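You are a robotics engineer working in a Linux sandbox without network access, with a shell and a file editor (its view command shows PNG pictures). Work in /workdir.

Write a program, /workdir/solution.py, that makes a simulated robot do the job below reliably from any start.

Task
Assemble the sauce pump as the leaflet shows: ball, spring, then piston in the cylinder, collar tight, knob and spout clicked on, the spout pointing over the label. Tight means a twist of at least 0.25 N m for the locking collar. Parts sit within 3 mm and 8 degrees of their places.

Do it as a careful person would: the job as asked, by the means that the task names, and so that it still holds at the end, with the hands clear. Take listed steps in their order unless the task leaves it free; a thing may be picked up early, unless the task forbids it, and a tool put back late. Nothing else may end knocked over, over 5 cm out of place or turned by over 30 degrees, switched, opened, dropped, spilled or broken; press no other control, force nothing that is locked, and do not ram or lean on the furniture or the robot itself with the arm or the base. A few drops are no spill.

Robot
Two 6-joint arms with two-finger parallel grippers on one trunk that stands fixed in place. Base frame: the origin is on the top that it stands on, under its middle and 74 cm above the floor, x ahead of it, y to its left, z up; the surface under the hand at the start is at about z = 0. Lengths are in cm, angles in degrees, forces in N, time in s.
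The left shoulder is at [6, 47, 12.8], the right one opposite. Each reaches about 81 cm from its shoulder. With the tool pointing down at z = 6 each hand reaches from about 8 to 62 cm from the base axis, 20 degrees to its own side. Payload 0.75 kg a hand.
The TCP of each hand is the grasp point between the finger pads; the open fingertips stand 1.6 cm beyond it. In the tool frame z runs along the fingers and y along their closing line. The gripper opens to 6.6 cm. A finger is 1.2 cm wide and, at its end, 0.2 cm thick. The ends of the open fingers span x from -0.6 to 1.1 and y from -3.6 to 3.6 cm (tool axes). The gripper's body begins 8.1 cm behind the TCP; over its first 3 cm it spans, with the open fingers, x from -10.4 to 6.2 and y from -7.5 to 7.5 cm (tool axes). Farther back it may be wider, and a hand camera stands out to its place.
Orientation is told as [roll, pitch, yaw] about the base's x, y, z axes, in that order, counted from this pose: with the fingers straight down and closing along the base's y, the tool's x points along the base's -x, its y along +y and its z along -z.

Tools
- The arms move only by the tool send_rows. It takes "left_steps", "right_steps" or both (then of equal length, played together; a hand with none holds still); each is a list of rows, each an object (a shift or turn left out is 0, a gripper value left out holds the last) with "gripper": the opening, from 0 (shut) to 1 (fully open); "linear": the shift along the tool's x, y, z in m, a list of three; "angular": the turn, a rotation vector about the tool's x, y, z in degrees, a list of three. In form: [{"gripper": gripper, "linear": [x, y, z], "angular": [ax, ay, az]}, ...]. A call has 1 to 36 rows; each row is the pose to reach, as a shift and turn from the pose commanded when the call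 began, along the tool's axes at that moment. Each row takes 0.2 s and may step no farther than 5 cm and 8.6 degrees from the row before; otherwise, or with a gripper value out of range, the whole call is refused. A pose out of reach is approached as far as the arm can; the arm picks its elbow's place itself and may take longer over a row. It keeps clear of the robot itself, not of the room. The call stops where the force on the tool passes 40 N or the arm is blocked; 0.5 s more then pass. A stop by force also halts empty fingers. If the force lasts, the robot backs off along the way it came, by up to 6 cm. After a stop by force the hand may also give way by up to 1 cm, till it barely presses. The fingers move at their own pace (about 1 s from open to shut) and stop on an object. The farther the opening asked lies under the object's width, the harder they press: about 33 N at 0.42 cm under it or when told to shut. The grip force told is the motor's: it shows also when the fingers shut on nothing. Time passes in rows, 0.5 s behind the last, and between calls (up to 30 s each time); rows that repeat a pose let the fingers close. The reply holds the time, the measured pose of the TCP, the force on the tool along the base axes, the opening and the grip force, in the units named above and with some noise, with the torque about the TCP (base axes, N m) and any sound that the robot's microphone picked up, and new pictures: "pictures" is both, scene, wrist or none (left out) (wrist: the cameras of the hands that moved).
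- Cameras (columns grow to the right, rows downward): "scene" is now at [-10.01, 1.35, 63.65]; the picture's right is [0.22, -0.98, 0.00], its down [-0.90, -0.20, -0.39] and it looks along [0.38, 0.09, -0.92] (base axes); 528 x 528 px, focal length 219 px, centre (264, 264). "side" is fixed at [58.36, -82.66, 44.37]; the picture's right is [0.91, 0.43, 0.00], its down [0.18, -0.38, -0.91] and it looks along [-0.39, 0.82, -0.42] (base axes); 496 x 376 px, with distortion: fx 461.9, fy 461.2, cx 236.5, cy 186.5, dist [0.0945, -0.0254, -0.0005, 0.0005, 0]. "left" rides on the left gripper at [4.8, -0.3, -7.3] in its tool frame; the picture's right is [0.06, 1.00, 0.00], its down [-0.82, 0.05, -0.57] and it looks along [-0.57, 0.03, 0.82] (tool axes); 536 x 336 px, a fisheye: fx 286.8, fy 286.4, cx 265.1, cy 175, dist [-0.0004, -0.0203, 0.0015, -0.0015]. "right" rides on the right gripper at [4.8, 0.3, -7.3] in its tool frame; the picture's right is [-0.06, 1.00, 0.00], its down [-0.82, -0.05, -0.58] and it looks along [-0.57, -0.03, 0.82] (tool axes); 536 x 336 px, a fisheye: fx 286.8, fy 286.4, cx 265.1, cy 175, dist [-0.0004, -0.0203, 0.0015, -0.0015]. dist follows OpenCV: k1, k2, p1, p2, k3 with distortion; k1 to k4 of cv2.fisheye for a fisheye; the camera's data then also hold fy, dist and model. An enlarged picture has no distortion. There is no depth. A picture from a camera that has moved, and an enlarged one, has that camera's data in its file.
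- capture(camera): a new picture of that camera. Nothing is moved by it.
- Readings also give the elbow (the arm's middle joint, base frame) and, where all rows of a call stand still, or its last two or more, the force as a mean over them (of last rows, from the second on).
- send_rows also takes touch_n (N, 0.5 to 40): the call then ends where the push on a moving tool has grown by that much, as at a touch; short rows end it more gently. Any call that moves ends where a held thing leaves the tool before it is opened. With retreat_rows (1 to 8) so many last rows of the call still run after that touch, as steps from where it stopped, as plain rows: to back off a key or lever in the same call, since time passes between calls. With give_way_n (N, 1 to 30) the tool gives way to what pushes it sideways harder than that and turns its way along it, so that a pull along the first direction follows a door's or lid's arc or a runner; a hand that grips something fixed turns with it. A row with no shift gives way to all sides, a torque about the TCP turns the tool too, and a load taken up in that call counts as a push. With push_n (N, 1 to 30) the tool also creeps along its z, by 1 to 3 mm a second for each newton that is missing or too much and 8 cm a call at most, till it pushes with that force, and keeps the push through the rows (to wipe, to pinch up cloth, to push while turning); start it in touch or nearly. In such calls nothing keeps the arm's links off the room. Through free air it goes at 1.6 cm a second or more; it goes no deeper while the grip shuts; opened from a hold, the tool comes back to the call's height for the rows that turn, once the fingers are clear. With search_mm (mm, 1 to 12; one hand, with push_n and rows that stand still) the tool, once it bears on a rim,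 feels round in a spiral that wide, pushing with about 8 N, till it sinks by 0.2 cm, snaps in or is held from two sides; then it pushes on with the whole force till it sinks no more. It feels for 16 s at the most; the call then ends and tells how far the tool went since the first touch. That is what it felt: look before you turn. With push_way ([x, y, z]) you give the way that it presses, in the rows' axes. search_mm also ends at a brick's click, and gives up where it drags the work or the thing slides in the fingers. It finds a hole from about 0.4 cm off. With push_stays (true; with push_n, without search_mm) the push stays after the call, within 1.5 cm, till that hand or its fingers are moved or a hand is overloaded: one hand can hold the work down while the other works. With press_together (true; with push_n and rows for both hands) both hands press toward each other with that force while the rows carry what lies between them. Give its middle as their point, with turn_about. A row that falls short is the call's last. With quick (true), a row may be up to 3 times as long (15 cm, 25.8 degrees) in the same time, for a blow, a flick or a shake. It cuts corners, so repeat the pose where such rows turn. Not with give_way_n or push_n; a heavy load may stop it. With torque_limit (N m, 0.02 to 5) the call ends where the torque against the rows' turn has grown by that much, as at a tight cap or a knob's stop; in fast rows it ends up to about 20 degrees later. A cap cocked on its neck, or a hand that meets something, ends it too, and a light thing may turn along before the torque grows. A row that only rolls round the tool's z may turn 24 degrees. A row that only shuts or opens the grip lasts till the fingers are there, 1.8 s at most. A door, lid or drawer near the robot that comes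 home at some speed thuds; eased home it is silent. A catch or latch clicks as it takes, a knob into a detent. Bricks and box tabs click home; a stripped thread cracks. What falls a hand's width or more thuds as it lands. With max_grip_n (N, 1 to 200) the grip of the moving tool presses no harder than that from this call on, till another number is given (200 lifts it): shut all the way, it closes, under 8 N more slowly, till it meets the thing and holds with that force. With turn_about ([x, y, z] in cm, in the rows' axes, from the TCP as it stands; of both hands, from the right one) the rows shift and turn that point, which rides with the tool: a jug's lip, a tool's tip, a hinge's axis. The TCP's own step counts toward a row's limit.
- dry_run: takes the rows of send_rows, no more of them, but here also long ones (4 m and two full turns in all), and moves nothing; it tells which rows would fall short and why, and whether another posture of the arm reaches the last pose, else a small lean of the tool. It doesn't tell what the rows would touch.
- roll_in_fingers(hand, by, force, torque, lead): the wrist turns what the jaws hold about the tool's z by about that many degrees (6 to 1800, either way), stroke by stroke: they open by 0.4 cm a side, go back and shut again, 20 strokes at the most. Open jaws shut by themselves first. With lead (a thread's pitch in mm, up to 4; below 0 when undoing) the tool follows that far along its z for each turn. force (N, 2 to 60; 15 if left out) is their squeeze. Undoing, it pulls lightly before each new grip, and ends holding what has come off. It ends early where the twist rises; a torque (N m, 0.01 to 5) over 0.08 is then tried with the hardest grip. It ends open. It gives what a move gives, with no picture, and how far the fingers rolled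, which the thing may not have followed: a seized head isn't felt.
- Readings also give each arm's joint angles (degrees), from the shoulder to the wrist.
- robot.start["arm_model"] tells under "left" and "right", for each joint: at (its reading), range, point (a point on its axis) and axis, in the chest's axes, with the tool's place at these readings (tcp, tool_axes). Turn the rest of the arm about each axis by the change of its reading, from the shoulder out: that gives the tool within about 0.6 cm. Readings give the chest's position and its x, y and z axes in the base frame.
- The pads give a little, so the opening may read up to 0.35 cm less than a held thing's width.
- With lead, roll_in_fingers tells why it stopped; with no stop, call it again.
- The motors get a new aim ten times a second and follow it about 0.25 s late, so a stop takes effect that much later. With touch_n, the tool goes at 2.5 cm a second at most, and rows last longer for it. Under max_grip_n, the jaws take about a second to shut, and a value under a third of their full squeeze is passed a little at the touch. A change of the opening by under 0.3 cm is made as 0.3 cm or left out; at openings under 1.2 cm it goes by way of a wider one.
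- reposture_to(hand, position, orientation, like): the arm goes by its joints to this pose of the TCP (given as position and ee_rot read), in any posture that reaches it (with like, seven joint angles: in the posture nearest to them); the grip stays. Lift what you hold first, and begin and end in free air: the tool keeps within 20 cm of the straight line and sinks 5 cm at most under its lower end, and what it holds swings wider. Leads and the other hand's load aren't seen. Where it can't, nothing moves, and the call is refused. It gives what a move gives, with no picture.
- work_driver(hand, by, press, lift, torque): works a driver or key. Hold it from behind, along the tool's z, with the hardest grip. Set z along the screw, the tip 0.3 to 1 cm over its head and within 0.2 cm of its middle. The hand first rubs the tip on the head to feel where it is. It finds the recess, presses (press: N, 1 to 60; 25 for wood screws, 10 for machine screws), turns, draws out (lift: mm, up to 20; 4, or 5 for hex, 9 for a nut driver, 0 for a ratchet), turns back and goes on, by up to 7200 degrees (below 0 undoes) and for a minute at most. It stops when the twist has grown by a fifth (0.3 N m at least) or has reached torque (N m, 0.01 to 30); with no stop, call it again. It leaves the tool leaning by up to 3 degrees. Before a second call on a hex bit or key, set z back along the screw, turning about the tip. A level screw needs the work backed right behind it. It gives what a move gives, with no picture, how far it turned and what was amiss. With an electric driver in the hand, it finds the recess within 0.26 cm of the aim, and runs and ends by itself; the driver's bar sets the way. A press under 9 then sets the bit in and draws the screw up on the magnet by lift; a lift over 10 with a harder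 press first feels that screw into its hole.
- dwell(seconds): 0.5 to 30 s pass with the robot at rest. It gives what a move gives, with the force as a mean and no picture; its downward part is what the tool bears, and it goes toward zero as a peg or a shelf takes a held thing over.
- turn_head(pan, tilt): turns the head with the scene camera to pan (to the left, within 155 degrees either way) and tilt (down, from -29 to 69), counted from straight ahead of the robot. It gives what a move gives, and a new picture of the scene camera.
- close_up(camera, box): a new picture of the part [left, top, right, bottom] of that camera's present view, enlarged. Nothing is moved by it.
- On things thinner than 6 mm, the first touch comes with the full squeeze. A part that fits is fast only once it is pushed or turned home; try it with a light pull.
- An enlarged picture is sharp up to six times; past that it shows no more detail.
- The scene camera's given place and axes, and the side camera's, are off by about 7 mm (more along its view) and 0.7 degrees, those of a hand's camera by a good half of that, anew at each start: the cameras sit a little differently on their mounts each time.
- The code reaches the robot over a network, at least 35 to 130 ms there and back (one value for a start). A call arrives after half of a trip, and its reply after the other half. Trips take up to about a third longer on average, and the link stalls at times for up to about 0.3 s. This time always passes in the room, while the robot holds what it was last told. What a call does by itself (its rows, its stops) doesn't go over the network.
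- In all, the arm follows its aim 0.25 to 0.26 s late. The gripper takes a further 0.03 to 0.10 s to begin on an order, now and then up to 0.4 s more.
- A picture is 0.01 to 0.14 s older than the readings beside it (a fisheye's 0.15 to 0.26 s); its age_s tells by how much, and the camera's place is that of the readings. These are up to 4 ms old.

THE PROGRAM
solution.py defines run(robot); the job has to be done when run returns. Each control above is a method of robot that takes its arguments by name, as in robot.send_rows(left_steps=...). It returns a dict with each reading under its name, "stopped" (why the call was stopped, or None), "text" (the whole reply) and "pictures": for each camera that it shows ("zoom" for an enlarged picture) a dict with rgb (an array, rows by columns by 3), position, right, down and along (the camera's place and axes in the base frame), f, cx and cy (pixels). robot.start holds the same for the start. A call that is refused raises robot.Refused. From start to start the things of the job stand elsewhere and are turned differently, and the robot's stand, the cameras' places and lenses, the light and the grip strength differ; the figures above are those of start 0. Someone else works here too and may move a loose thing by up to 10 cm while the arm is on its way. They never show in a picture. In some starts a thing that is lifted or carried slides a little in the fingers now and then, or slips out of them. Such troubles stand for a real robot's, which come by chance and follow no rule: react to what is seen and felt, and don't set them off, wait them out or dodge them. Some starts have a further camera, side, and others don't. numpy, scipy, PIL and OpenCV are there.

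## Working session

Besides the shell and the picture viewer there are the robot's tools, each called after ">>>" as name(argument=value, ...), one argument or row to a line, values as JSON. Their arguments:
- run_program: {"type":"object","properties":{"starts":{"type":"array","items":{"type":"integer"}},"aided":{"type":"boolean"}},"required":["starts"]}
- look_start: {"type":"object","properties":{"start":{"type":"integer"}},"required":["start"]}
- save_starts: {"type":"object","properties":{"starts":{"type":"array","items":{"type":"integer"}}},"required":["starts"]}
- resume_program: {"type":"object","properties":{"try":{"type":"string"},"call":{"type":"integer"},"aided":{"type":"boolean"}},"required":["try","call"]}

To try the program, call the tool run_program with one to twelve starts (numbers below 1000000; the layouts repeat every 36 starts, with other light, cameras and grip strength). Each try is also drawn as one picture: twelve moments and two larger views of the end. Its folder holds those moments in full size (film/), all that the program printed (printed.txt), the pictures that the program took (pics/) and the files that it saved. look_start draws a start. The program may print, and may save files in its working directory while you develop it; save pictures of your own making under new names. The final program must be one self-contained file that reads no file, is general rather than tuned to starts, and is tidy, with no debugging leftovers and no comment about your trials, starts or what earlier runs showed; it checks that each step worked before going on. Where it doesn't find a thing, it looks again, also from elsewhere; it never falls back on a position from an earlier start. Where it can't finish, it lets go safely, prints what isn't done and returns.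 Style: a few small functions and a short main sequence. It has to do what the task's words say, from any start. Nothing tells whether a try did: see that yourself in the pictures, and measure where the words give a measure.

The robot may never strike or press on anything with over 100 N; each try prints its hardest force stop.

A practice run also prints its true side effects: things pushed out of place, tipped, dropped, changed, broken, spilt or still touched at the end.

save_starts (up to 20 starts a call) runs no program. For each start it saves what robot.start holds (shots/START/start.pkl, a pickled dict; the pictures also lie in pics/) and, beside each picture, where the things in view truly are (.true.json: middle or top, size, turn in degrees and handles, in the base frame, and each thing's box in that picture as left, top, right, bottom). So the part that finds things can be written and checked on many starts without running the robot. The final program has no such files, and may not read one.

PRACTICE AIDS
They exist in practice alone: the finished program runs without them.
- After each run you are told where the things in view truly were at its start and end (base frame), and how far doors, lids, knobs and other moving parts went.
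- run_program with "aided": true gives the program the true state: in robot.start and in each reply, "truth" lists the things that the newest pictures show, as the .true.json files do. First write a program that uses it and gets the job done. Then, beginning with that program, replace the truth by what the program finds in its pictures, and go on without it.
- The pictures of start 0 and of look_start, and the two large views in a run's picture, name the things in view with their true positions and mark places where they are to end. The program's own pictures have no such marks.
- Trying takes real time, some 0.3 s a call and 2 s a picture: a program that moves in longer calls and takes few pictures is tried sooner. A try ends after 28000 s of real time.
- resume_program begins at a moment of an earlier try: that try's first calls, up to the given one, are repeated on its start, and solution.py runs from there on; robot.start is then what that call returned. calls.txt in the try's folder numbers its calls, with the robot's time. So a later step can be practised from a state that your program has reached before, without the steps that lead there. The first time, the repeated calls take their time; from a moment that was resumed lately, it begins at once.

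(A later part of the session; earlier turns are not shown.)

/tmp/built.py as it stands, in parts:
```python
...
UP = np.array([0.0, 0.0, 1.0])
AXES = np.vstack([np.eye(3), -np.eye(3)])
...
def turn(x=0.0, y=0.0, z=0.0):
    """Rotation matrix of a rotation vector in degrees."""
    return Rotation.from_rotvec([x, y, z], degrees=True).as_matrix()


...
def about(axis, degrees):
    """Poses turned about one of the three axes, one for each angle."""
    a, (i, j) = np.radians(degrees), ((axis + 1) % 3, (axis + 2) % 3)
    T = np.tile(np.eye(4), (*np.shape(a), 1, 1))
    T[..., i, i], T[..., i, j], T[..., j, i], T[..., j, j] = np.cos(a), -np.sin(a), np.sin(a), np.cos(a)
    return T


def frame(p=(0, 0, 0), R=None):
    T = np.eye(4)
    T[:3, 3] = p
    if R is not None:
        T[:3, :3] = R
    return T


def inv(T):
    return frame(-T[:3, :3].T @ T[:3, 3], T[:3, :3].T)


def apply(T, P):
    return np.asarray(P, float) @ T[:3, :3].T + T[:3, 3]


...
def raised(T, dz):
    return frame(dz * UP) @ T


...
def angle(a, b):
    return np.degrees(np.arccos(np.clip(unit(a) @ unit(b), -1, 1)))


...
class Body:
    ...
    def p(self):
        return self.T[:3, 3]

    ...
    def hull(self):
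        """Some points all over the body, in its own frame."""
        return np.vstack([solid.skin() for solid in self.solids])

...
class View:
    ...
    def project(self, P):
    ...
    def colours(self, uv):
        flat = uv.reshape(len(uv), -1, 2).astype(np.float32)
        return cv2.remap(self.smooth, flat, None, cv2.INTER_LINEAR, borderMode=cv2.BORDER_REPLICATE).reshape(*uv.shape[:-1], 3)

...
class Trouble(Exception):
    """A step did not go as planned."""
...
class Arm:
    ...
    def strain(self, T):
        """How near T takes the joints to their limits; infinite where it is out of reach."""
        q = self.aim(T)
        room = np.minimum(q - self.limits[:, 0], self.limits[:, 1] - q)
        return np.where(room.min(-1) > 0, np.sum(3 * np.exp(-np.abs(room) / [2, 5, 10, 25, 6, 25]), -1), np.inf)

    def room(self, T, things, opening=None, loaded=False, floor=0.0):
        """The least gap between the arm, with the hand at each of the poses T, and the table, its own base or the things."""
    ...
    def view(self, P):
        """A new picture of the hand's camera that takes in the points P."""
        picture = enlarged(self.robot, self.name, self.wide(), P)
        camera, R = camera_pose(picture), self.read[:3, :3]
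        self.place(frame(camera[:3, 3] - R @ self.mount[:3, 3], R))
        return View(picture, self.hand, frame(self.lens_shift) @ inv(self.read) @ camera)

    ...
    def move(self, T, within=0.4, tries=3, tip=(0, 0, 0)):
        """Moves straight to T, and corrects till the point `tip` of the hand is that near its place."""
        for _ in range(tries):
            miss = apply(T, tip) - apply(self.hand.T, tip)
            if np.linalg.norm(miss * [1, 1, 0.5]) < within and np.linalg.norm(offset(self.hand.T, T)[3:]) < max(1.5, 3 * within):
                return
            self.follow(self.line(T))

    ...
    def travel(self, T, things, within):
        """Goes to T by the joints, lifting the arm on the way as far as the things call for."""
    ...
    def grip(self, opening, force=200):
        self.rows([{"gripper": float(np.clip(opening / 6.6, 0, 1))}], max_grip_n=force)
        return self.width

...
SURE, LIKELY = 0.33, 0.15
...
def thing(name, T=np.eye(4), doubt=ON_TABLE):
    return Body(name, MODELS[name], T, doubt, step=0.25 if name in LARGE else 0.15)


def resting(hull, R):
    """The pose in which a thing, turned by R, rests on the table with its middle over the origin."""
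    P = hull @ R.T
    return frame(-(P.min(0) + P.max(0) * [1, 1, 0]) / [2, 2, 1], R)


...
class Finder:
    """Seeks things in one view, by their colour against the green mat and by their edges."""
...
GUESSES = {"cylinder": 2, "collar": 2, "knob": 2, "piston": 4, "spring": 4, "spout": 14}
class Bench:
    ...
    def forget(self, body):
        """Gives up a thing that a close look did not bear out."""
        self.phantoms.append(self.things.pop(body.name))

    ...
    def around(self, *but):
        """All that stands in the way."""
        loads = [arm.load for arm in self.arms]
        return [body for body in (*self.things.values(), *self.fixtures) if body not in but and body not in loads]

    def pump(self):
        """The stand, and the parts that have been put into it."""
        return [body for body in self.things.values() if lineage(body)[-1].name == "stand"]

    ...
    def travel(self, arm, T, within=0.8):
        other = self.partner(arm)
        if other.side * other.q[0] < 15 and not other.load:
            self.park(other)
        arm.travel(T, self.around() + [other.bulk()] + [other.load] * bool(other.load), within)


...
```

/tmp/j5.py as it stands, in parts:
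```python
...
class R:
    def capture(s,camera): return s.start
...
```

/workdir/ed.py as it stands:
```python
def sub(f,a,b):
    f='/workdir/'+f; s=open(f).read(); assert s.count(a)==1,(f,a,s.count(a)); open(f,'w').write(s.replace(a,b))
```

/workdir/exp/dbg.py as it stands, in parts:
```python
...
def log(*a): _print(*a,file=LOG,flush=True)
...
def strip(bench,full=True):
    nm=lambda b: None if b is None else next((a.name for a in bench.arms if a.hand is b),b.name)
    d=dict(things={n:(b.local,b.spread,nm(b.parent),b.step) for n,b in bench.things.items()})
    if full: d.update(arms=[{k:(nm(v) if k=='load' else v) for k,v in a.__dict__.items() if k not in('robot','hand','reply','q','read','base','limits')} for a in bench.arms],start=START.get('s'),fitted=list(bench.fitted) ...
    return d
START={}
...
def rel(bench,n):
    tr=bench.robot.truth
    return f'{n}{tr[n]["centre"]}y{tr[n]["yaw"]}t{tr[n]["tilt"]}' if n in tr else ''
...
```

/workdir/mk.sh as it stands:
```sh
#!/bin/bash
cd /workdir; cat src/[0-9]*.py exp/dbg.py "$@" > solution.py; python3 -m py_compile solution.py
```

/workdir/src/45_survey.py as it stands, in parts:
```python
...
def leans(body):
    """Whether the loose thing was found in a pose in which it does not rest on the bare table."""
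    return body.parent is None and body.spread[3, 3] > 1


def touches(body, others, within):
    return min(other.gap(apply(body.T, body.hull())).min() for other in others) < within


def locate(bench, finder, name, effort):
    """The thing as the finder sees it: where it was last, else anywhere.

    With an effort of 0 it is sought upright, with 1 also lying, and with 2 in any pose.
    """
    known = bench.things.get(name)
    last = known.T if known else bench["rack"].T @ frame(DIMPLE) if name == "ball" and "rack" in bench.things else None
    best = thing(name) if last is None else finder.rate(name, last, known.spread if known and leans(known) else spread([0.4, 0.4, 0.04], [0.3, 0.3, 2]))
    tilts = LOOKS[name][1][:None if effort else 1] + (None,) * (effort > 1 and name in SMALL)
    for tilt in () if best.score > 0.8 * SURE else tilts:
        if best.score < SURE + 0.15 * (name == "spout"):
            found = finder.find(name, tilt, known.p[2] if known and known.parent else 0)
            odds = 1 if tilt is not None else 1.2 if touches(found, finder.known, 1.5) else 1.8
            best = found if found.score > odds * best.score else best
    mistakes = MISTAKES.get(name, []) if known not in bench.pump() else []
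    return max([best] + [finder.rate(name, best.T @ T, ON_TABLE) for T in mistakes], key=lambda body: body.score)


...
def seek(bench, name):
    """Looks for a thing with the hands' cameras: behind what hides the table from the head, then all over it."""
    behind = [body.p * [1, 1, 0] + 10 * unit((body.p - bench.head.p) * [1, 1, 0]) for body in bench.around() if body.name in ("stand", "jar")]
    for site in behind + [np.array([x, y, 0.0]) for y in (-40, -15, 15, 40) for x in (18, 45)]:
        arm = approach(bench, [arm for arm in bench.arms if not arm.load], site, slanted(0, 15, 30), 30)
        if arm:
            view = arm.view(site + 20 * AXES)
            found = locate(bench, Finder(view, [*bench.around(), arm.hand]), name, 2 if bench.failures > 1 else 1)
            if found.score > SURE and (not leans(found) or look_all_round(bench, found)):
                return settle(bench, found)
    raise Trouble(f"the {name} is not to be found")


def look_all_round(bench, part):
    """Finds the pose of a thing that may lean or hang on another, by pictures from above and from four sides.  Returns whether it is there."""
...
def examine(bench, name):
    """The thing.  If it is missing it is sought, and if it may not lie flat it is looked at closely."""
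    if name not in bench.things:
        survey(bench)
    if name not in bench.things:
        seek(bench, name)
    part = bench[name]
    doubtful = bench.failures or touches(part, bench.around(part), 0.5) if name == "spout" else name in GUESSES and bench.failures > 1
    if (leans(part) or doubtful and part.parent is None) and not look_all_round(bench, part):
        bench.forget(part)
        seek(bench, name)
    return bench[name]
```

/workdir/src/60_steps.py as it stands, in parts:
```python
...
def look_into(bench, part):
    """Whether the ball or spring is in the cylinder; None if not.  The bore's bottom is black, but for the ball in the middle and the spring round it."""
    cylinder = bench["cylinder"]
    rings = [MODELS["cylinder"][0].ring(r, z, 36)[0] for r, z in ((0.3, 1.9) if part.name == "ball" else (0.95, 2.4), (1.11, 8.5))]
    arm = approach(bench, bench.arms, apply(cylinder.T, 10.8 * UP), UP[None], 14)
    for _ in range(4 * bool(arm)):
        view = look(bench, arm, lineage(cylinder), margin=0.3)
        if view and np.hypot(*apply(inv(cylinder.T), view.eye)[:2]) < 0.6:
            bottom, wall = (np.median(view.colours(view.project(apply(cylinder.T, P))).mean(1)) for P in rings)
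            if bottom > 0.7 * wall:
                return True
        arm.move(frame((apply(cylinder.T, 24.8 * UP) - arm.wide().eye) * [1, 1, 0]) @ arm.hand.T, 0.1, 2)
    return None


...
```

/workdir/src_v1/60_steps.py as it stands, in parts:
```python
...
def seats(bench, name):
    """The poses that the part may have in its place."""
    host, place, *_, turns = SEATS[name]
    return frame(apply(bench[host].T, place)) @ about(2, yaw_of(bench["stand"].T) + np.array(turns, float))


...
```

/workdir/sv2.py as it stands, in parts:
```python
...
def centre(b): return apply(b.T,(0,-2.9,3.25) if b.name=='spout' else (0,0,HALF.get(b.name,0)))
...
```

```bash
cd /workdir; cat > e_.py <<'E'
from ed import sub
sub('src/60_steps.py','''    """Whether the ball or spring is in the cylinder; None if not.  The bore's bottom is black, but for the ball in the middle and the spring round it."""
''','''    """Whether the ball or spring is in the cylinder; None if not.

    The bore's bottom is black, but for the ball in the middle and the spring round it.  Its wall is even, unless something lies across.
    """
''')
sub('src/60_steps.py','''            bottom, wall = (np.median(view.colours(view.project(apply(cylinder.T, P))).mean(1)) for P in rings)
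            if bottom > 0.7 * wall:
''','''            bottom, wall = (view.colours(view.project(apply(cylinder.T, P))).mean(1) for P in rings)
            if np.median(bottom) > 0.7 * np.median(wall) and np.abs(np.diff(wall)).mean() < 0.11 * np.median(wall):
''')
sub('src/45_survey.py','''    """The thing.  If it is missing it is sought, and if it may not lie flat it is looked at closely."""''','''    """The thing.  If it is missing it is sought, and if its pose is in doubt it is looked at closely."""''')
sub('src/45_survey.py','''    doubtful = bench.failures or touches(part, bench.around(part), 0.5) if name == "spout" else name in GUESSES and bench.failures > 1
    if (leans(part) or doubtful and part.parent is None) and not look_all_round(bench, part):
        bench.forget(part)
        seek(bench, name)
    return bench[name]
''','''    odd = bench.failures or touches(part, bench.around(part), 0.5) if name == "spout" else bench.failures > 1 or part.T[2, 2] < 0.9
    if (leans(part) or name in GUESSES and part.parent is None and (odd or part.score < 0.4)) and not look_all_round(bench, part):
        bench.forget(part)
        seek(bench, name)
    part = bench[name]
    if name == "spring" and part.T[2, 2] < 0:
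        part.T = part.T @ frame(4.8 * UP) @ about(0, 180)
    return part
''')
sub('src/45_survey.py','''def locate(bench, finder, name, effort):''','''def locate(bench, finder, name, effort, height=0):''')
sub('src/45_survey.py','''known.p[2] if known and known.parent else 0)''','''known.p[2] if known and known.parent else height)''')
sub('src/45_survey.py','''    """Looks for a thing with the hands' cameras: behind what hides the table from the head, then all over it."""
''','''    """Looks for a thing with the hands' cameras: on the pump's lid, behind what hides the table from the head, then all over it."""
    on_lid = [apply(bench["lid"].T, 0.88 * UP)] if "lid" in bench.fitted and name in GUESSES else []
''')
sub('src/45_survey.py','''    for site in behind + [''','''    for site in on_lid + behind + [''')
sub('src/45_survey.py','''            view = arm.view(site + 20 * AXES)
            found = locate(bench, Finder(view, [*bench.around(), arm.hand]), name, 2 if bench.failures > 1 else 1)
            if found.score > SURE and (not leans(found) or look_all_round(bench, found)):
''','''            ground = bench.pump() if site[2] else []
            finder = Finder(arm.view(site + (10 if ground else 20) * AXES), [*bench.around(*ground), arm.hand])
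            finder.known += ground
            found = locate(bench, finder, name, 2 if ground or bench.failures > 1 else 1, site[2])
            if found.score > SURE and (not (ground or leans(found)) or look_all_round(bench, found)):
''')
E
python3 e_.py
cat > exp/drop.py <<'E'

_insert=insert; _locate=locate; DROPS={}
def insert(bench,arm,again=True):
    part=arm.load
    if not DROPS:
        rng=DROPS['rng']=np.random.default_rng(int(abs(sum(START['s']['left_position']))*1000)); DROPS['todo']=list(rng.choice(['spring','piston','collar','knob','spout','cylinder'],3,replace=False,p=[.2,.25,.12,.12,.23,.08])); log('DROPS',DROPS['todo'])
    rng=DROPS['rng']
    if part.name not in DROPS['todo']: return _insert(bench,arm,again)
    DROPS['todo'].remove(part.name); lid=bench['lid']; S=seats(bench,part.name); best=None
    for k in range(3000):
        R=turn(*rng.normal(0,12,2),0)@S[rng.integers(len(S))][:3,:3]
        T=frame(apply(lid.T,(rng.uniform(-3.2,3.2),rng.uniform(-4,4),0.88+0.8+k/1000)))@resting(part.hull(),R); H=T@inv(part.local)
        if arm.strain(H)<4 and arm.strain(raised(H,8))<6 and arm.room(np.array([raised(H,z) for z in (0,2,4,6,8)]),bench.around(),arm.opening,loaded=True).min()>0.4: best=H; break
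    if best is None: log('NO DROP'); return _insert(bench,arm,again)
    bench.travel(arm,raised(best,8)); arm.move(best,0.3); arm.grip(arm.opening); arm.ready=False; arm.move(raised(arm.hand.T,4),tries=1); bench.robot.capture(camera='scene')
    log('DROPPED',rel(bench,part.name),'lid',lid.p); raise Trouble('test drop')
def locate(bench,finder,name,effort,height=0):
    r=_locate(bench,finder,name,effort,height); tr=bench.robot.truth
    if height:
        v=finder.view; pic=dict(v.picture); pic['rgb']=cv2.imencode('.jpg',v.rgb,[1,97])[1]
        pickle.dump(dict(pre=strip(bench,False),name=name,pic=pic,T=v.mount.T,local=v.local,w=bench.arms[0].width,height=height,truth=dict(tr)),open(f'top{bench.robot.n:03d}.pkl','wb'))
        log(f'  top #{bench.robot.n} {name} {r.score:.2f}',f'{centre(r)-tr[name]["centre"]}t{angle(r.T[:3,2],UP):.0f}/{tr[name]["tilt"]}' if name in tr else '')
    return r
E
./mk.sh exp/drop.py
```

```text
(no output)
```

>>> run_program(
  starts=[148,149,150,151,152,153,155,170],
  aided=true,
)

```text
start 148: the program ran to its end; ended at 467 s after 344 calls; force stops 0; side effects: none; picture: runs/062_start148/film.png
truly, at the start (base frame, cm): sauce pump stand middle [11.8, -26.0, 4.3], turned 19.0 degrees; sauce jar middle [19.0, -3.3, 4.3], turned -49.0 degrees; pump lid middle [40.8, -3.2, 1.6], turned 96.0 degrees; pump cylinder middle [42.9, -44.6, 5.4], turned 58.0 degrees; valve ball middle [28.5, -28.0, 2.8], turned -90.0 degrees; pump spring middle [42.2, -35.7, 2.4], turned -138.0 degrees; pump piston middle [36.1, -15.5, 3.9], turned -180.0 degrees; locking collar middle [26.6, 11.6, 1.4], turned -163.0 degrees; plunger knob middle [14.3, 20.0, 1.4], turned -99.0 degrees; pump spout middle [25.4, -53.6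, 0.9], turned 65.0 degrees; leaflet middle [60.0, -27.3, 13.3], turned -90.0 degrees
truly, at the end (base frame, cm): sauce pump stand middle [17.9, -22.0, 4.3], turned 22.0 degrees; sauce jar middle [18.1, -22.1, 5.7], turned 21.0 degrees; pump lid middle [18.2, -22.1, 10.9], turned 22.0 degrees; pump cylinder middle [17.6, -20.5, 8.2], turned 123.0 degrees; valve ball middle [28.5, -28.0, 2.8], turned -90.0 degrees; pump spring middle [42.2, -35.7, 2.4], turned -138.0 degrees; pump piston middle [36.1, -15.5, 3.9], turned -180.0 degrees; locking collar middle [26.6, 11.6, 1.4], turned -163.0 degrees; plunger knob middle [14.3, 20.0, 1.4], turned -99.0 degrees; pump spout middle [25.4, -53.6, 0.9], turned 65.0 degrees; tined rotor middle [31.0, 85.5, 6.1], turned -90.0 degrees
Trouble: the stand is not where it was.
Trouble: no hand gets at the ball.
Trouble: no hand gets at the ball.
Trouble: no hand gets at the ball.
Trouble: no hand gets at the ball.
Trouble: no hand gets at the ball.
Trouble: no hand gets at the ball.
Trouble: no hand gets at the ball.
Trouble: no hand gets at the ball.
Not done: fitting the ball, fitting the spring, fitting the piston, fitting the collar, tightening the collar, fitting the knob, fitting the spout.

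start 149: the program ran to its end; ended at 2655 s after 1113 calls; force stops 0; side effects: none; picture: runs/062_start149/film.png
truly, at the start (base frame, cm): sauce pump stand middle [22.0, 4.6, 4.3], turned -167.0 degrees; sauce jar middle [16.7, -21.2, 4.3], turned 157.0 degrees; pump lid middle [27.3, 24.3, 1.6], turned 115.0 degrees; pump cylinder middle [40.1, -22.4, 5.4], turned 5.0 degrees; valve ball middle [28.5, -28.0, 2.8], turned -90.0 degrees; pump spring middle [12.2, -35.4, 2.4], turned -23.0 degrees; pump piston middle [28.3, -7.3, 3.9], turned -35.0 degrees; locking collar middle [6.5, 32.1, 1.4], turned 85.0 degrees; plunger knob middle [34.6, 43.2, 1.4], turned 30.0 degrees; pump spout middle [25.9, -34.4, 1.4], turned 113.0 degrees; leaflet middle [54.1, -24.8, 13.3], turned -88.0 degrees
truly, at the end (base frame, cm): sauce pump stand middle [22.0, 4.6, 4.3], turned -167.0 degrees; sauce jar middle [22.0, 4.7, 5.7], turned -165.0 degrees; pump lid middle [21.9, 4.8, 10.9], turned -165.0 degrees; pump cylinder middle [23.0, 3.5, 13.8], turned 111.0 degrees; pump spring middle [12.2, -35.4, 2.4], turned -23.0 degrees; pump piston middle [28.3, -7.3, 3.9], turned -35.0 degrees; locking collar middle [6.5, 32.1, 1.4], turned 85.0 degrees; plunger knob middle [34.6, 43.2, 1.4], turned 30.0 degrees; pump spout middle [25.9, -34.4, 1.4], turned 113.0 degrees; tined rotor middle [31.0, 85.5, 6.1], turned -90.0 degrees; leaflet middle [54.1, -24.8, 13.3], turned -88.0 degrees
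Trouble: test drop.
Trouble: the cylinder is not to be found.
Trouble: the cylinder is not to be found.
Trouble: the cylinder is not to be found.
Trouble: the cylinder is not to be found.
Trouble: the cylinder is not to be found.
Trouble: the cylinder is not to be found.
Trouble: the cylinder is not to be found.
Not done: fitting the cylinder, fitting the ball, fitting the spring, fitting the piston, fitting the collar, tightening the collar, fitting the knob, fitting the spout.

start 150: the program ran to its end; ended at 1996 s after 1073 calls; force stops 0; side effects: none; picture: runs/062_start150/film.png
truly, at the start (base frame, cm): sauce pump stand middle [23.2, 9.7, 4.3], turned -24.0 degrees; sauce jar middle [40.4, 6.9, 4.3], turned 79.0 degrees; pump lid middle [46.9, 33.5, 1.6], turned -100.0 degrees; pump cylinder middle [39.3, -36.8, 5.4], turned -51.0 degrees; valve ball middle [28.5, -18.0, 2.8], turned -90.0 degrees; pump spring middle [7.3, -31.7, 2.4], turned 41.0 degrees; pump piston middle [39.0, -22.6, 3.9], turned 95.0 degrees; locking collar middle [19.8, 32.0, 1.4], turned -36.0 degrees; plunger knob middle [32.2, 29.8, 1.4], turned -16.0 degrees; pump spout middle [35.2, -27.7, 0.9], turned -144.0 degrees; leaflet middle [55.7, -25.3, 13.3], turned -95.0 degrees
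truly, at the end (base frame, cm): sauce pump stand middle [23.2, 9.8, 4.3], turned -24.0 degrees; sauce jar middle [23.2, 9.8, 5.7], turned -26.0 degrees; pump lid middle [23.2, 9.9, 10.9], turned -28.0 degrees; pump cylinder middle [24.0, 11.5, 8.2], turned 73.0 degrees; valve ball middle [24.0, 11.5, 4.0], turned -69.0 degrees; pump spring middle [24.0, 11.5, 7.6], turned -91.0 degrees; pump piston middle [24.0, 11.6, 13.9], turned -176.0 degrees; locking collar middle [24.0, 11.5, 12.8], turned -114.0 degrees; plunger knob middle [24.0, 11.6, 18.1], turned -55.0 degrees; pump spout middle [20.3, 4.1, 13.5], turned -26.0 degrees; tined rotor middle [31.0, 95.5, 6.1], turned -90.0 degrees
Trouble: test drop.
Trouble: the piston is not to be found.
Trouble: the piston is not where it was.
Trouble: test drop.
Trouble: test drop.
The pump is assembled.

start 151: the program ran to its end; ended at 1973 s after 1089 calls; force stops 1, the hardest at 50 N; side effects: none; picture: runs/062_start151/film.png
truly, at the start (base frame, cm): sauce pump stand middle [20.3, -3.0, 4.3], turned 60.0 degrees; sauce jar middle [43.8, 1.8, 4.3], turned -148.0 degrees; pump lid middle [26.3, 29.4, 1.6], turned -68.0 degrees; pump cylinder middle [14.6, -20.1, 5.4], turned 53.0 degrees; valve ball middle [28.5, -28.0, 2.8], turned -90.0 degrees; pump spring middle [38.3, -16.6, 2.4], turned -155.0 degrees; pump piston middle [41.8, -21.2, 3.9], turned 18.0 degrees; locking collar middle [24.4, 10.9, 1.4], turned -166.0 degrees; plunger knob middle [34.3, 16.9, 1.4], turned -161.0 degrees; pump spout middle [20.5, -31.6, 0.9], turned -20.0 degrees; leaflet middle [58.8, -31.1, 13.3], turned -89.0 degrees
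truly, at the end (base frame, cm): sauce pump stand middle [19.8, -3.6, 4.3], turned 62.0 degrees; sauce jar middle [19.7, -3.6, 5.7], turned -119.0 degrees; pump lid middle [19.7, -3.6, 10.9], turned 60.0 degrees; pump cylinder middle [18.2, -2.7, 8.2], turned -136.0 degrees; valve ball middle [18.2, -2.7, 4.0], turned 3.0 degrees; pump spring middle [18.2, -2.8, 7.6], turned 22.0 degrees; pump piston middle [18.2, -2.6, 13.9], turned -69.0 degrees; locking collar middle [18.1, -2.7, 12.8], turned -178.0 degrees; plunger knob middle [18.1, -2.6, 18.1], turned 80.0 degrees; pump spout middle [25.3, -6.9, 13.5], turned 59.0 degrees; tined rotor middle [31.0, 85.5, 6.1], turned -90.0 degrees; leaflet middle [58.8, -31.1, 13.3], turned -89.0 degrees
Trouble: test drop.
Trouble: test drop.
Trouble: the fingers missed the spout.
Trouble: test drop.
The pump is assembled.

start 152: the program ran to its end; ended at 736 s after 390 calls; force stops 0; side effects: none; picture: runs/062_start152/film.png
truly, at the start (base frame, cm): sauce pump stand middle [18.6, -9.7, 4.3], turned -7.0 degrees; sauce jar middle [29.8, 7.0, 4.3], turned -101.0 degrees; pump lid middle [16.6, 25.2, 1.6], turned -111.0 degrees; pump cylinder middle [49.9, -0.3, 5.4], turned 135.0 degrees; valve ball middle [28.5, -28.0, 2.8], turned -90.0 degrees; pump spring middle [35.0, -42.6, 2.4], turned -121.0 degrees; pump piston middle [45.6, -14.0, 3.9], turned -130.0 degrees; locking collar middle [53.1, 21.5, 1.4], turned -87.0 degrees; plunger knob middle [29.1, 19.4, 1.4], turned -171.0 degrees; pump spout middle [24.5, -43.0, 4.3], turned 178.0 degrees; leaflet middle [51.5, -40.7, 13.3], turned -88.0 degrees
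truly, at the end (base frame, cm): sauce pump stand middle [18.6, -9.7, 4.3], turned -7.0 degrees; sauce jar middle [18.8, -9.8, 5.7], turned -7.0 degrees; pump lid middle [18.9, -9.9, 10.9], turned -6.0 degrees; pump cylinder middle [1.7, 32.0, 1.6], turned 131.0 degrees; valve ball middle [28.5, -28.0, 2.8], turned -90.0 degrees; pump spring middle [35.0, -42.6, 2.4], turned -121.0 degrees; pump piston middle [45.6, -14.0, 3.9], turned -130.0 degrees; locking collar middle [53.1, 21.5, 1.4], turned -87.0 degrees; plunger knob middle [29.1, 19.4, 1.4], turned -171.0 degrees; pump spout middle [24.5, -43.0, 4.3], turned 178.0 degrees; leaflet middle [51.5, -40.7, 13.3], turned -88.0 degrees; tined rotor middle [31.0, 85.5, 6.1], turned -90.0 degrees
Trouble: test drop.
Trouble: no hand gets at the cylinder.
Trouble: no hand gets at the cylinder.
Trouble: no hand gets at the cylinder.
Trouble: no hand gets at the cylinder.
Trouble: no hand gets at the cylinder.
Trouble: no hand gets at the cylinder.
Trouble: no hand gets at the cylinder.
Not done: fitting the cylinder, fitting the ball, fitting the spring, fitting the piston, fitting the collar, tightening the collar, fitting the knob, fitting the spout.

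start 153: the program ran to its end; ended at 1564 s after 896 calls; force stops 0; side effects: none; picture: runs/062_start153/film.png
truly, at the start (base frame, cm): sauce pump stand middle [21.9, -1.1, 4.3], turned 162.0 degrees; sauce jar middle [24.3, 15.5, 4.3], turned -95.0 degrees; pump lid middle [22.9, 34.6, 1.6], turned -7.0 degrees; pump cylinder middle [12.3, -14.3, 5.4], turned 12.0 degrees; valve ball middle [23.5, -23.0, 2.8], turned -90.0 degrees; pump spring middle [19.3, -21.8, 2.4], turned 142.0 degrees; pump piston middle [35.2, -12.7, 3.9], turned -126.0 degrees; locking collar middle [5.0, 18.2, 1.4], turned -93.0 degrees; plunger knob middle [42.1, 38.9, 1.4], turned -118.0 degrees; pump spout middle [33.5, -21.6, 0.9], turned 131.0 degrees; leaflet middle [52.7, -22.0, 13.3], turned -82.0 degrees
truly, at the end (base frame, cm): sauce pump stand middle [21.9, -1.1, 4.3], turned 162.0 degrees; sauce jar middle [21.9, -1.1, 5.7], turned 160.0 degrees; pump lid middle [21.9, -1.1, 10.9], turned 158.0 degrees; pump cylinder middle [21.2, -2.8, 8.2], turned -30.0 degrees; valve ball middle [21.2, -2.8, 4.0], turned -88.0 degrees; pump spring middle [21.3, -2.8, 7.6], turned -30.0 degrees; pump piston middle [21.1, -2.8, 13.9], turned -157.0 degrees; locking collar middle [21.2, -2.7, 12.8], turned -34.0 degrees; plunger knob middle [21.1, -2.7, 18.1], turned 108.0 degrees; pump spout middle [24.2, 5.0, 13.5], turned 161.0 degrees; tined rotor middle [26.0, 90.5, 6.1], turned -90.0 degrees
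Trouble: test drop.
Trouble: test drop.
Trouble: test drop.
The pump is assembled.

start 155: the program ran to its end; ended at 1843 s after 972 calls; force stops 0; side effects: none; picture: runs/062_start155/film.png
truly, at the start (base frame, cm): sauce pump stand middle [29.5, -6.6, 4.3], turned -88.0 degrees; sauce jar middle [22.5, 10.2, 4.3], turned 50.0 degrees; pump lid middle [10.7, 29.7, 1.6], turned 134.0 degrees; pump cylinder middle [41.7, -16.1, 5.4], turned 21.0 degrees; valve ball middle [28.5, -28.0, 2.8], turned -90.0 degrees; pump spring middle [18.6, -35.5, 2.4], turned -9.0 degrees; pump piston middle [11.5, -12.3, 3.9], turned -60.0 degrees; locking collar middle [35.4, 41.8, 1.4], turned 71.0 degrees; plunger knob middle [43.3, 18.6, 1.4], turned 146.0 degrees; pump spout middle [35.5, -29.8, 0.9], turned -113.0 degrees; leaflet middle [57.7, -27.3, 13.3], turned -92.0 degrees
truly, at the end (base frame, cm): 
Trouble: test drop.
Trouble: test drop.
Trouble: the collar does not go in.
Trouble: the collar does not go in.
Trouble: the collar does not go in.
Trouble: the collar does not go in.
Trouble: the collar does not go in.
Trouble: the collar does not go in.
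Trouble: the collar does not go in.
Not done: fitting the collar, tightening the collar, fitting the knob, fitting the spout.

start 170: the program ran to its end; ended at 2170 s after 1168 calls; force stops 2, the hardest at 45 N; side effects: none; picture: runs/062_start170/film.png
truly, at the start (base frame, cm): sauce pump stand middle [27.1, 12.3, 4.3], turned -92.0 degrees; sauce jar middle [38.9, -5.2, 4.3], turned -180.0 degrees; pump lid middle [10.5, 29.4, 1.6], turned -96.0 degrees; pump cylinder middle [8.8, -23.8, 5.4], turned -134.0 degrees; valve ball middle [28.5, -18.0, 2.8], turned -90.0 degrees; pump spring middle [39.5, 10.5, 2.4], turned -41.0 degrees; pump piston middle [34.1, -34.5, 3.9], turned 157.0 degrees; locking collar middle [31.8, 39.1, 1.4], turned -85.0 degrees; plunger knob middle [21.6, 44.7, 1.4], turned 166.0 degrees; pump spout middle [10.7, -30.6, 0.9], turned 45.0 degrees; leaflet middle [59.1, -19.6, 13.3], turned -83.0 degrees
truly, at the end (base frame, cm): sauce pump stand middle [27.1, 12.3, 4.3], turned -92.0 degrees; sauce jar middle [27.2, 12.1, 5.7], turned -91.0 degrees; pump lid middle [27.3, 12.0, 10.9], turned -92.0 degrees; pump cylinder middle [29.2, 12.0, 8.2], turned 49.0 degrees; pump spring middle [29.2, 12.0, 7.6], turned -41.0 degrees; pump piston middle [29.2, 12.0, 13.9], turned 142.0 degrees; locking collar middle [29.1, 12.0, 12.8], turned 169.0 degrees; plunger knob middle [29.2, 12.0, 18.1], turned 37.0 degrees; pump spout middle [-5.5, 9.2, 0.9], turned 92.0 degrees
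Trouble: test drop.
Trouble: the knob is not where it was.
Trouble: test drop.
Trouble: test drop.
Trouble: the spout does not sit right.
Trouble: the left arm finds no free way.
Trouble: the left arm finds no free way.
Trouble: the left arm finds no free way.
Trouble: the left arm finds no free way.
Trouble: the left arm finds no free way.
Trouble: the left arm finds no free way.
Trouble: the left arm finds no free way.
Trouble: the left arm finds no free way.
Trouble: the left arm finds no free way.
Trouble: the left arm finds no free way.
Trouble: the left arm finds no free way.
Trouble: the left arm finds no free way.
Trouble: the left arm finds no free way.
Trouble: the left arm finds no free way.
Trouble: the left arm finds no free way.
Trouble: the left arm finds no free way.
Trouble: the left arm finds no free way.
Trouble: the left arm finds no free way.
Trouble: the left arm finds no free way.
Trouble: the left arm finds no free way.
Trouble: the left arm finds no free way.
Trouble: the left arm finds no free way.
Not done: fitting the spout.
```

```bash
cd /workdir; f() { grep -v "^    #" runs/062_start$1/log.txt | grep -v -E "^(Traceback|  File|    [a-z~^]|<run_path|$)|^ +[~^]+$" | cut -c1-${2:-230}; }; f 148 | grep -v "^ look" | head -20; echo; echo 155; f 155 | sed -n '/== put_in_piston/,$p' | head -60
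```

```text
  survey # 12 leaflet:0.66[ 0.9  0.3 -0.1] rack:0.81 jar:0.56[ 1.1  0.4 -0. ] lid:0.74[ 1.2  0.4 -0. ] stand:0.51[ 1.   0.5 -0.1] knob:0.68[ 1.3  0.4 -0. ] collar:0.69[1.3 0.4 0. ] cylinder:0.76[ 0.6  0.6 -0. ] spring:0.73[ 0.9  0
== get_ready True call 38 pics 17 clock 87.3 cpu 23
  shift [ 4.23 -1.54  0.  ] [] [ 12.77 -25.52  -0.01]
Trouble: the stand is not where it was.
  survey # 61 leaflet:0.67[ 1.3  0.2 -0.1] rack:0.62 jar:0.60[ 1.1  0.4 -0. ] lid:0.74[ 1.2  0.4 -0. ] stand:0.51[ 1.   0.6 -0.1] knob:0.68[ 1.3  0.4 -0. ] collar:0.68[1.3 0.4 0. ] cylinder:0.76[ 0.6  0.6 -0. ] spring:0.73[ 0.9  0
  shift [0. 0. 0.] [] [ 18.91 -21.43  -0.01]
== bring_near True call 61 pics 26 clock 116.5 cpu 28
  pick jar right seat cost 2.6 w0.3 lean 0 [69. 31. 82. -1. 66. 29.]
DROPS [np.str_('collar'), np.str_('spout'), np.str_('piston')]
  inspect jar True [ 0.08 -0.03  0.  ] -0.0 jar[18.0, -22.0, 5.7]y22.0t0
== put_in_jar True call 115 pics 33 clock 186.1 cpu 32 jar[18.0, -22.0, 5.7]y22.0t0
  pick lid right seat cost 3.1 w3.74 lean 0 [ 54.  57.  47.  -0.  75. -56.]
  inspect lid True [ 0.05 -0.12  0.  ] 0.5 lid[18.2, -22.1, 10.9]y22.0t0
== put_in_lid True call 154 pics 40 clock 245.1 cpu 37 lid[18.2, -22.1, 10.9]y22.0t0
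  pick cylinder right seat cost 2.0 w3.6 lean 0 [ 4. 16. 95. -0. 67.  6.]
  inspect cylinder True [ 0.   -0.01  0.  ] 44.6 cylinder[17.6, -20.5, 8.2]y123.0t0
== put_in_cylinder True call 214 pics 47 clock 317.8 cpu 47 cylinder[17.6, -20.5, 8.2]y123.0t0
Trouble: no hand gets at the ball.
  survey # 231 leaflet:0.67[ 1.3  0.2 -0.1] rack:0.54 stand:0.51[ 0.8  0.6 -0.1] knob:0.68[ 1.3  0.4 -0.1] collar:0.68[1.3 0.4 0. ] spring:0.71[ 0.9  0.4 -0.1] piston:0.63[0.9 0.4 0. ] ball:0.38[ -0.2 -28.   -2. ] spout:0.43[ 0.6 
Trouble: no hand gets at the ball.

155
== put_in_piston True call 417 pics 89 clock 672.8 cpu 118 piston[31.4, -6.7, 13.9]y-9.0t0
  pick collar left seat cost 3.2 w5.0 lean 30 [ 11.  15. 124. -47.  48. 114.]
 look39 #426 close_on l ok hand[ 0.1  -0.04  0.2   0.   -0.49  0.12] collar:0.79/277[-0.09 -0.73 -0.  ]t0/0
 look40 #428 close_on l ok hand[-0.03 -0.07  0.08 -0.01 -0.14  0.  ] collar:0.84/268[-0.04 -0.72 -0.01]t0/0
DROPPED collar[26.2, -5.1, 12.3]y118.0t15 lid [29.26 -6.62  9.38]
Trouble: test drop.
  survey # 464 leaflet:0.63[-0.1 -0.1 -0.1] rack:0.80 stand:0.62[-0.2 -0.1 -0.1] knob:0.75[-0.3 -0.3 -0. ] spout:0.56[-0.4  0.3 -0. ]
  survey # 472 leaflet:0.63[-0.1 -0.1 -0.1] rack:0.80 stand:0.62[-0.2 -0.1 -0.1] knob:0.75[-0.3 -0.3 -0.1] spout:0.55[-0.4  0.3 -0.1]
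  top #476 collar 0.34 [-0.62 -0.45 -0.64]t180/15
  all_round #501 collar True views 5 [-0.34 -0.24 -0.39]t165/15
  all_round #526 collar True views 5 [-0.2  -0.12 -0.35]t165/15
  pick collar left hand cost 15.4 w5.0 lean 28 [-64.  34.  70. -14.  50.   1.]
 look41 #536 close_on l ok hand[-0.01 -0.05 -0.01  0.16 -0.04 -0.01] collar:0.68/180[-0.33 -0.32 -0.32]t165/15
 look42 #538 close_on l ok hand[-0.06 -0.11  0.07  0.    0.06  0.01] collar:0.73/186[-0.17 -0.33 -0.32]t165/15
 look43 #548 hand_over l ok hand[-0.17 -0.   -0.   -0.01 -0.01 -0.01] collar:0.72/182[-0.42 -0.33 -0.19]t89/92
 look44 #554 close_on r ok hand[-0.07  0.01 -0.09 -0.23  0.06  0.12] collar:0.51/286[-0.25 -0.25 -0.08]t88/92
 look45 #556 close_on r ok hand[ 0.02  0.02  0.02 -0.03  0.02 -0.  ] collar:0.55/284[-0.21 -0.1  -0.05]t88/92
 look46 #574 insert r ok hand[ 0.14 -0.06  0.    0.05 -0.31  0.19] piston:0.65/225[-0.13 -0.01  0.01]t0/0 cylinder:0.73/365[-0.2  -0.04  0.01]t0/0 lid:0.74/336[-0.15  0.03  0.03]t0/0 jar:0.67/8[-0.13 -0.04  0.  ]t0/0 stand:0.58/22
 look47 #581 insert r ok hand[ 0.03 -0.06 -0.09 -0.12  0.12  0.17] collar:0.61/327[-0.25 -0.03  0.23]t0/179 piston:0.58/64[-0.21 -0.    0.01]t0/0 cylinder:0.69/300[-0.27 -0.05  0.01]t0/0 lid:0.73/326[-0.21  0.01  0.04]t0/0 jar:0.8
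   ! 597 send_rows {'the right tool went since the first touch': [-0.46, -0.22, -0.01]}
   ! 599 send_rows {'the right tool went since the first touch': [-0.14, 0.36, -0.01]}
   ! 601 send_rows {'the right tool went since the first touch': [-0.08, 0.59, 0.01]}
Trouble: the collar does not go in.
  survey # 620 leaflet:0.63[-0.1 -0.1 -0.1] rack:0.80 stand:0.62[-0.2 -0.1 -0.1] knob:0.75[-0.3 -0.3 -0.1] spout:0.56[-0.4  0.3 -0.1]
 look48 #626 insert r ok hand[ 0.12 -0.13 -0.1  -0.33  0.12  0.  ] piston:0.68/158[-0.2  -0.08 -0.01]t1/0 cylinder:0.64/361[-0.2  -0.04 -0.  ]t0/0 lid:0.75/374[-0.26 -0.05  0.03]t0/0 jar:0.98/6[-0.27 -0.1   0.01]t0/0 stand:0.67/22
 look49 #635 insert r ok hand[ 0.1  -0.03  0.    0.1  -0.1   0.15] collar:0.59/305[-0.25 -0.01  0.19]t0/178 piston:0.61/89[-0.21 -0.08 -0.01]t0/0 cylinder:0.66/321[-0.21 -0.04 -0.  ]t0/0 lid:0.72/333[-0.26 -0.06  0.04]t0/0 jar:0.9
   ! 652 send_rows {'the right tool went since the first touch': [0.24, 0.43, -0.05]}
   ! 654 send_rows {'the right tool went since the first touch': [-0.43, 0.45, 0.0]}
   ! 656 send_rows {'the right tool went since the first touch': [-0.47, -0.03, 0.07]}
Trouble: the collar does not go in.
  survey # 676 leaflet:0.63[-0.1 -0.1 -0.1] rack:0.80 stand:0.62[-0.3 -0.1 -0.1] knob:0.75[-0.3 -0.3 -0.1] spout:0.56[-0.4  0.3 -0.1]
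 look50 #682 insert r ok hand[ 0.13 -0.14 -0.09 -0.32 -0.08 -0.03] piston:0.64/205[-0.26 -0.09 -0.02]t3/2 cylinder:0.74/360[-0.28 -0.11 -0.01]t0/0 lid:0.75/343[-0.3  -0.06  0.04]t0/0 jar:0.97/7[-0.24 -0.15  0.01]t0/0 stand:0.73/23
 look51 #690 insert r ok hand[ 0.07  0.   -0.    0.16 -0.05  0.17] collar:0.60/346[-0.25 -0.02  0.22]t0/178 piston:0.62/105[-0.21 -0.07 -0.02]t3/2 cylinder:0.66/344[-0.23 -0.11 -0.01]t0/0 lid:0.74/306[-0.25 -0.05  0.04]t0/0 jar:0.
   ! 705 send_rows {'the right tool went since the first touch': [-0.39, 0.23, 0.0]}
   ! 707 send_rows {'the right tool went since the first touch': [-0.29, -0.07, 0.04]}
   ! 710 send_rows {'the right tool went since the first touch': [-0.23, -0.58, 0.01]}
Trouble: the collar does not go in.
  survey # 730 leaflet:0.63[-0.1 -0.1 -0.1] rack:0.79 stand:0.62[-0.2 -0.1 -0.1] knob:0.74[-0.3 -0.3 -0.1] spout:0.55[-0.4  0.3 -0.1]
 look52 #736 insert r ok hand[ 0.13 -0.05  0.01  0.06 -0.06  0.17] piston:0.68/190[-0.21 -0.06 -0.04]t1/1 cylinder:0.70/373[-0.22  0.02 -0.02]t0/0 lid:0.71/366[-0.25  0.02  0.03]t0/0 jar:0.56/12[-0.16  0.03  0.01]t0/0 stand:0.66/2
 look53 #743 insert r ok hand[ 0.12 -0.06 -0.17 -0.12  0.12 -0.06] collar:0.55/469[-0.29 -0.04  0.2 ]t0/178 piston:0.63/107[-0.28 -0.12 -0.03]t1/1 cylinder:0.67/339[-0.29 -0.03 -0.01]t0/0 lid:0.72/336[-0.32 -0.04  0.04]t0/0 jar:0.
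   ! 759 send_rows {'the right tool went since the first touch': [0.24, -0.82, -0.08]}
   ! 761 send_rows {'the right tool went since the first touch': [0.14, -0.38, 0.02]}
   ! 764 send_rows {'the right tool went since the first touch': [0.03, 0.0, 0.0]}
Trouble: the collar does not go in.
  survey # 783 leaflet:0.63[-0.1 -0.1 -0.1] rack:0.80 stand:0.62[-0.3 -0.1 -0. ] knob:0.74[-0.3 -0.3 -0.1] spout:0.56[-0.3  0.3 -0.1]
 look54 #789 insert r ok hand[ 0.03 -0.02  0.12  0.19 -0.17  0.24] piston:0.76/116[-0.33  0.05 -0.03]t1/1 cylinder:0.71/190[-0.34  0.01 -0.01]t0/0 lid:0.74/251[-0.22 -0.04  0.05]t0/0 jar:0.78/40[-0.24  0.07  0.02]t0/0 stand:0.57/2
 look55 #796 insert r ok hand[ 0.03 -0.07 -0.14 -0.12  0.13  0.09] collar:0.61/306[-0.32 -0.02  0.21]t1/179 piston:0.62/100[-0.34  0.02 -0.02]t1/1 cylinder:0.65/328[-0.33 -0.01  0.  ]t0/0 lid:0.73/297[-0.23 -0.04  0.06]t0/0 jar:0.
   ! 812 send_rows {'the right tool went since the first touch': [-0.61, 0.27, -0.06]}
   ! 814 send_rows {'the right tool went since the first touch': [0.32, 0.37, -0.02]}
   ! 816 send_rows {'the right tool went since the first touch': [-0.39, 0.45, 0.01]}
Trouble: the collar does not go in.
  survey # 835 leaflet:0.63[-0.1 -0.  -0.1] rack:0.80 stand:0.62[-0.2 -0.1 -0. ] knob:0.74[-0.3 -0.3 -0.1] spout:0.56[-0.3  0.3 -0.1]
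 look56 #840 insert r ok hand[ 0.14 -0.08 -0.12 -0.26 -0.08 -0.06] piston:0.71/237[-0.35 -0.01 -0.02]t2/1 cylinder:0.73/352[-0.34 -0.04  0.  ]t0/0 lid:0.73/321[-0.32  0.    0.06]t0/0 jar:0.73/29[-0.25 -0.15  0.02]t0/0 stand:0.64/2
 look57 #847 insert r ok hand[-0.   -0.01  0.02  0.16  0.15  0.03] collar:0.61/312[-0.22 -0.04  0.19]t0/178 piston:0.64/111[-0.29 -0.04 -0.03]t1/1 cylinder:0.68/325[-0.29 -0.07 -0.01]t0/0 lid:0.74/294[-0.28 -0.04  0.05]t0/0 jar:0.
   ! 863 send_rows {'the right tool went since the first touch': [-0.41, 0.15, 0.01]}
   ! 866 send_rows {'the right tool went since the first touch': [-0.2, -0.02, 0.04]}
   ! 869 send_rows {'the right tool went since the first touch': [-0.03, -0.06, -0.02]}
Trouble: the collar does not go in.
  survey # 888 leaflet:0.63[-0.1 -0.  -0.1] rack:0.80 stand:0.62[-0.2 -0.1 -0.1] knob:0.74[-0.3 -0.3 -0.1] spout:0.55[-0.3  0.3 -0.1]
 look58 #894 insert r ok hand[ 0.1  -0.04  0.05  0.08 -0.18  0.15] piston:0.75/122[-0.22 -0.01 -0.04]t1/1 cylinder:0.70/223[-0.22  0.01 -0.02]t0/0 lid:0.76/265[-0.16 -0.01  0.05]t0/0 stand:0.59/211[-0.15  0.   -0.05]t0/0 collar:0.
```

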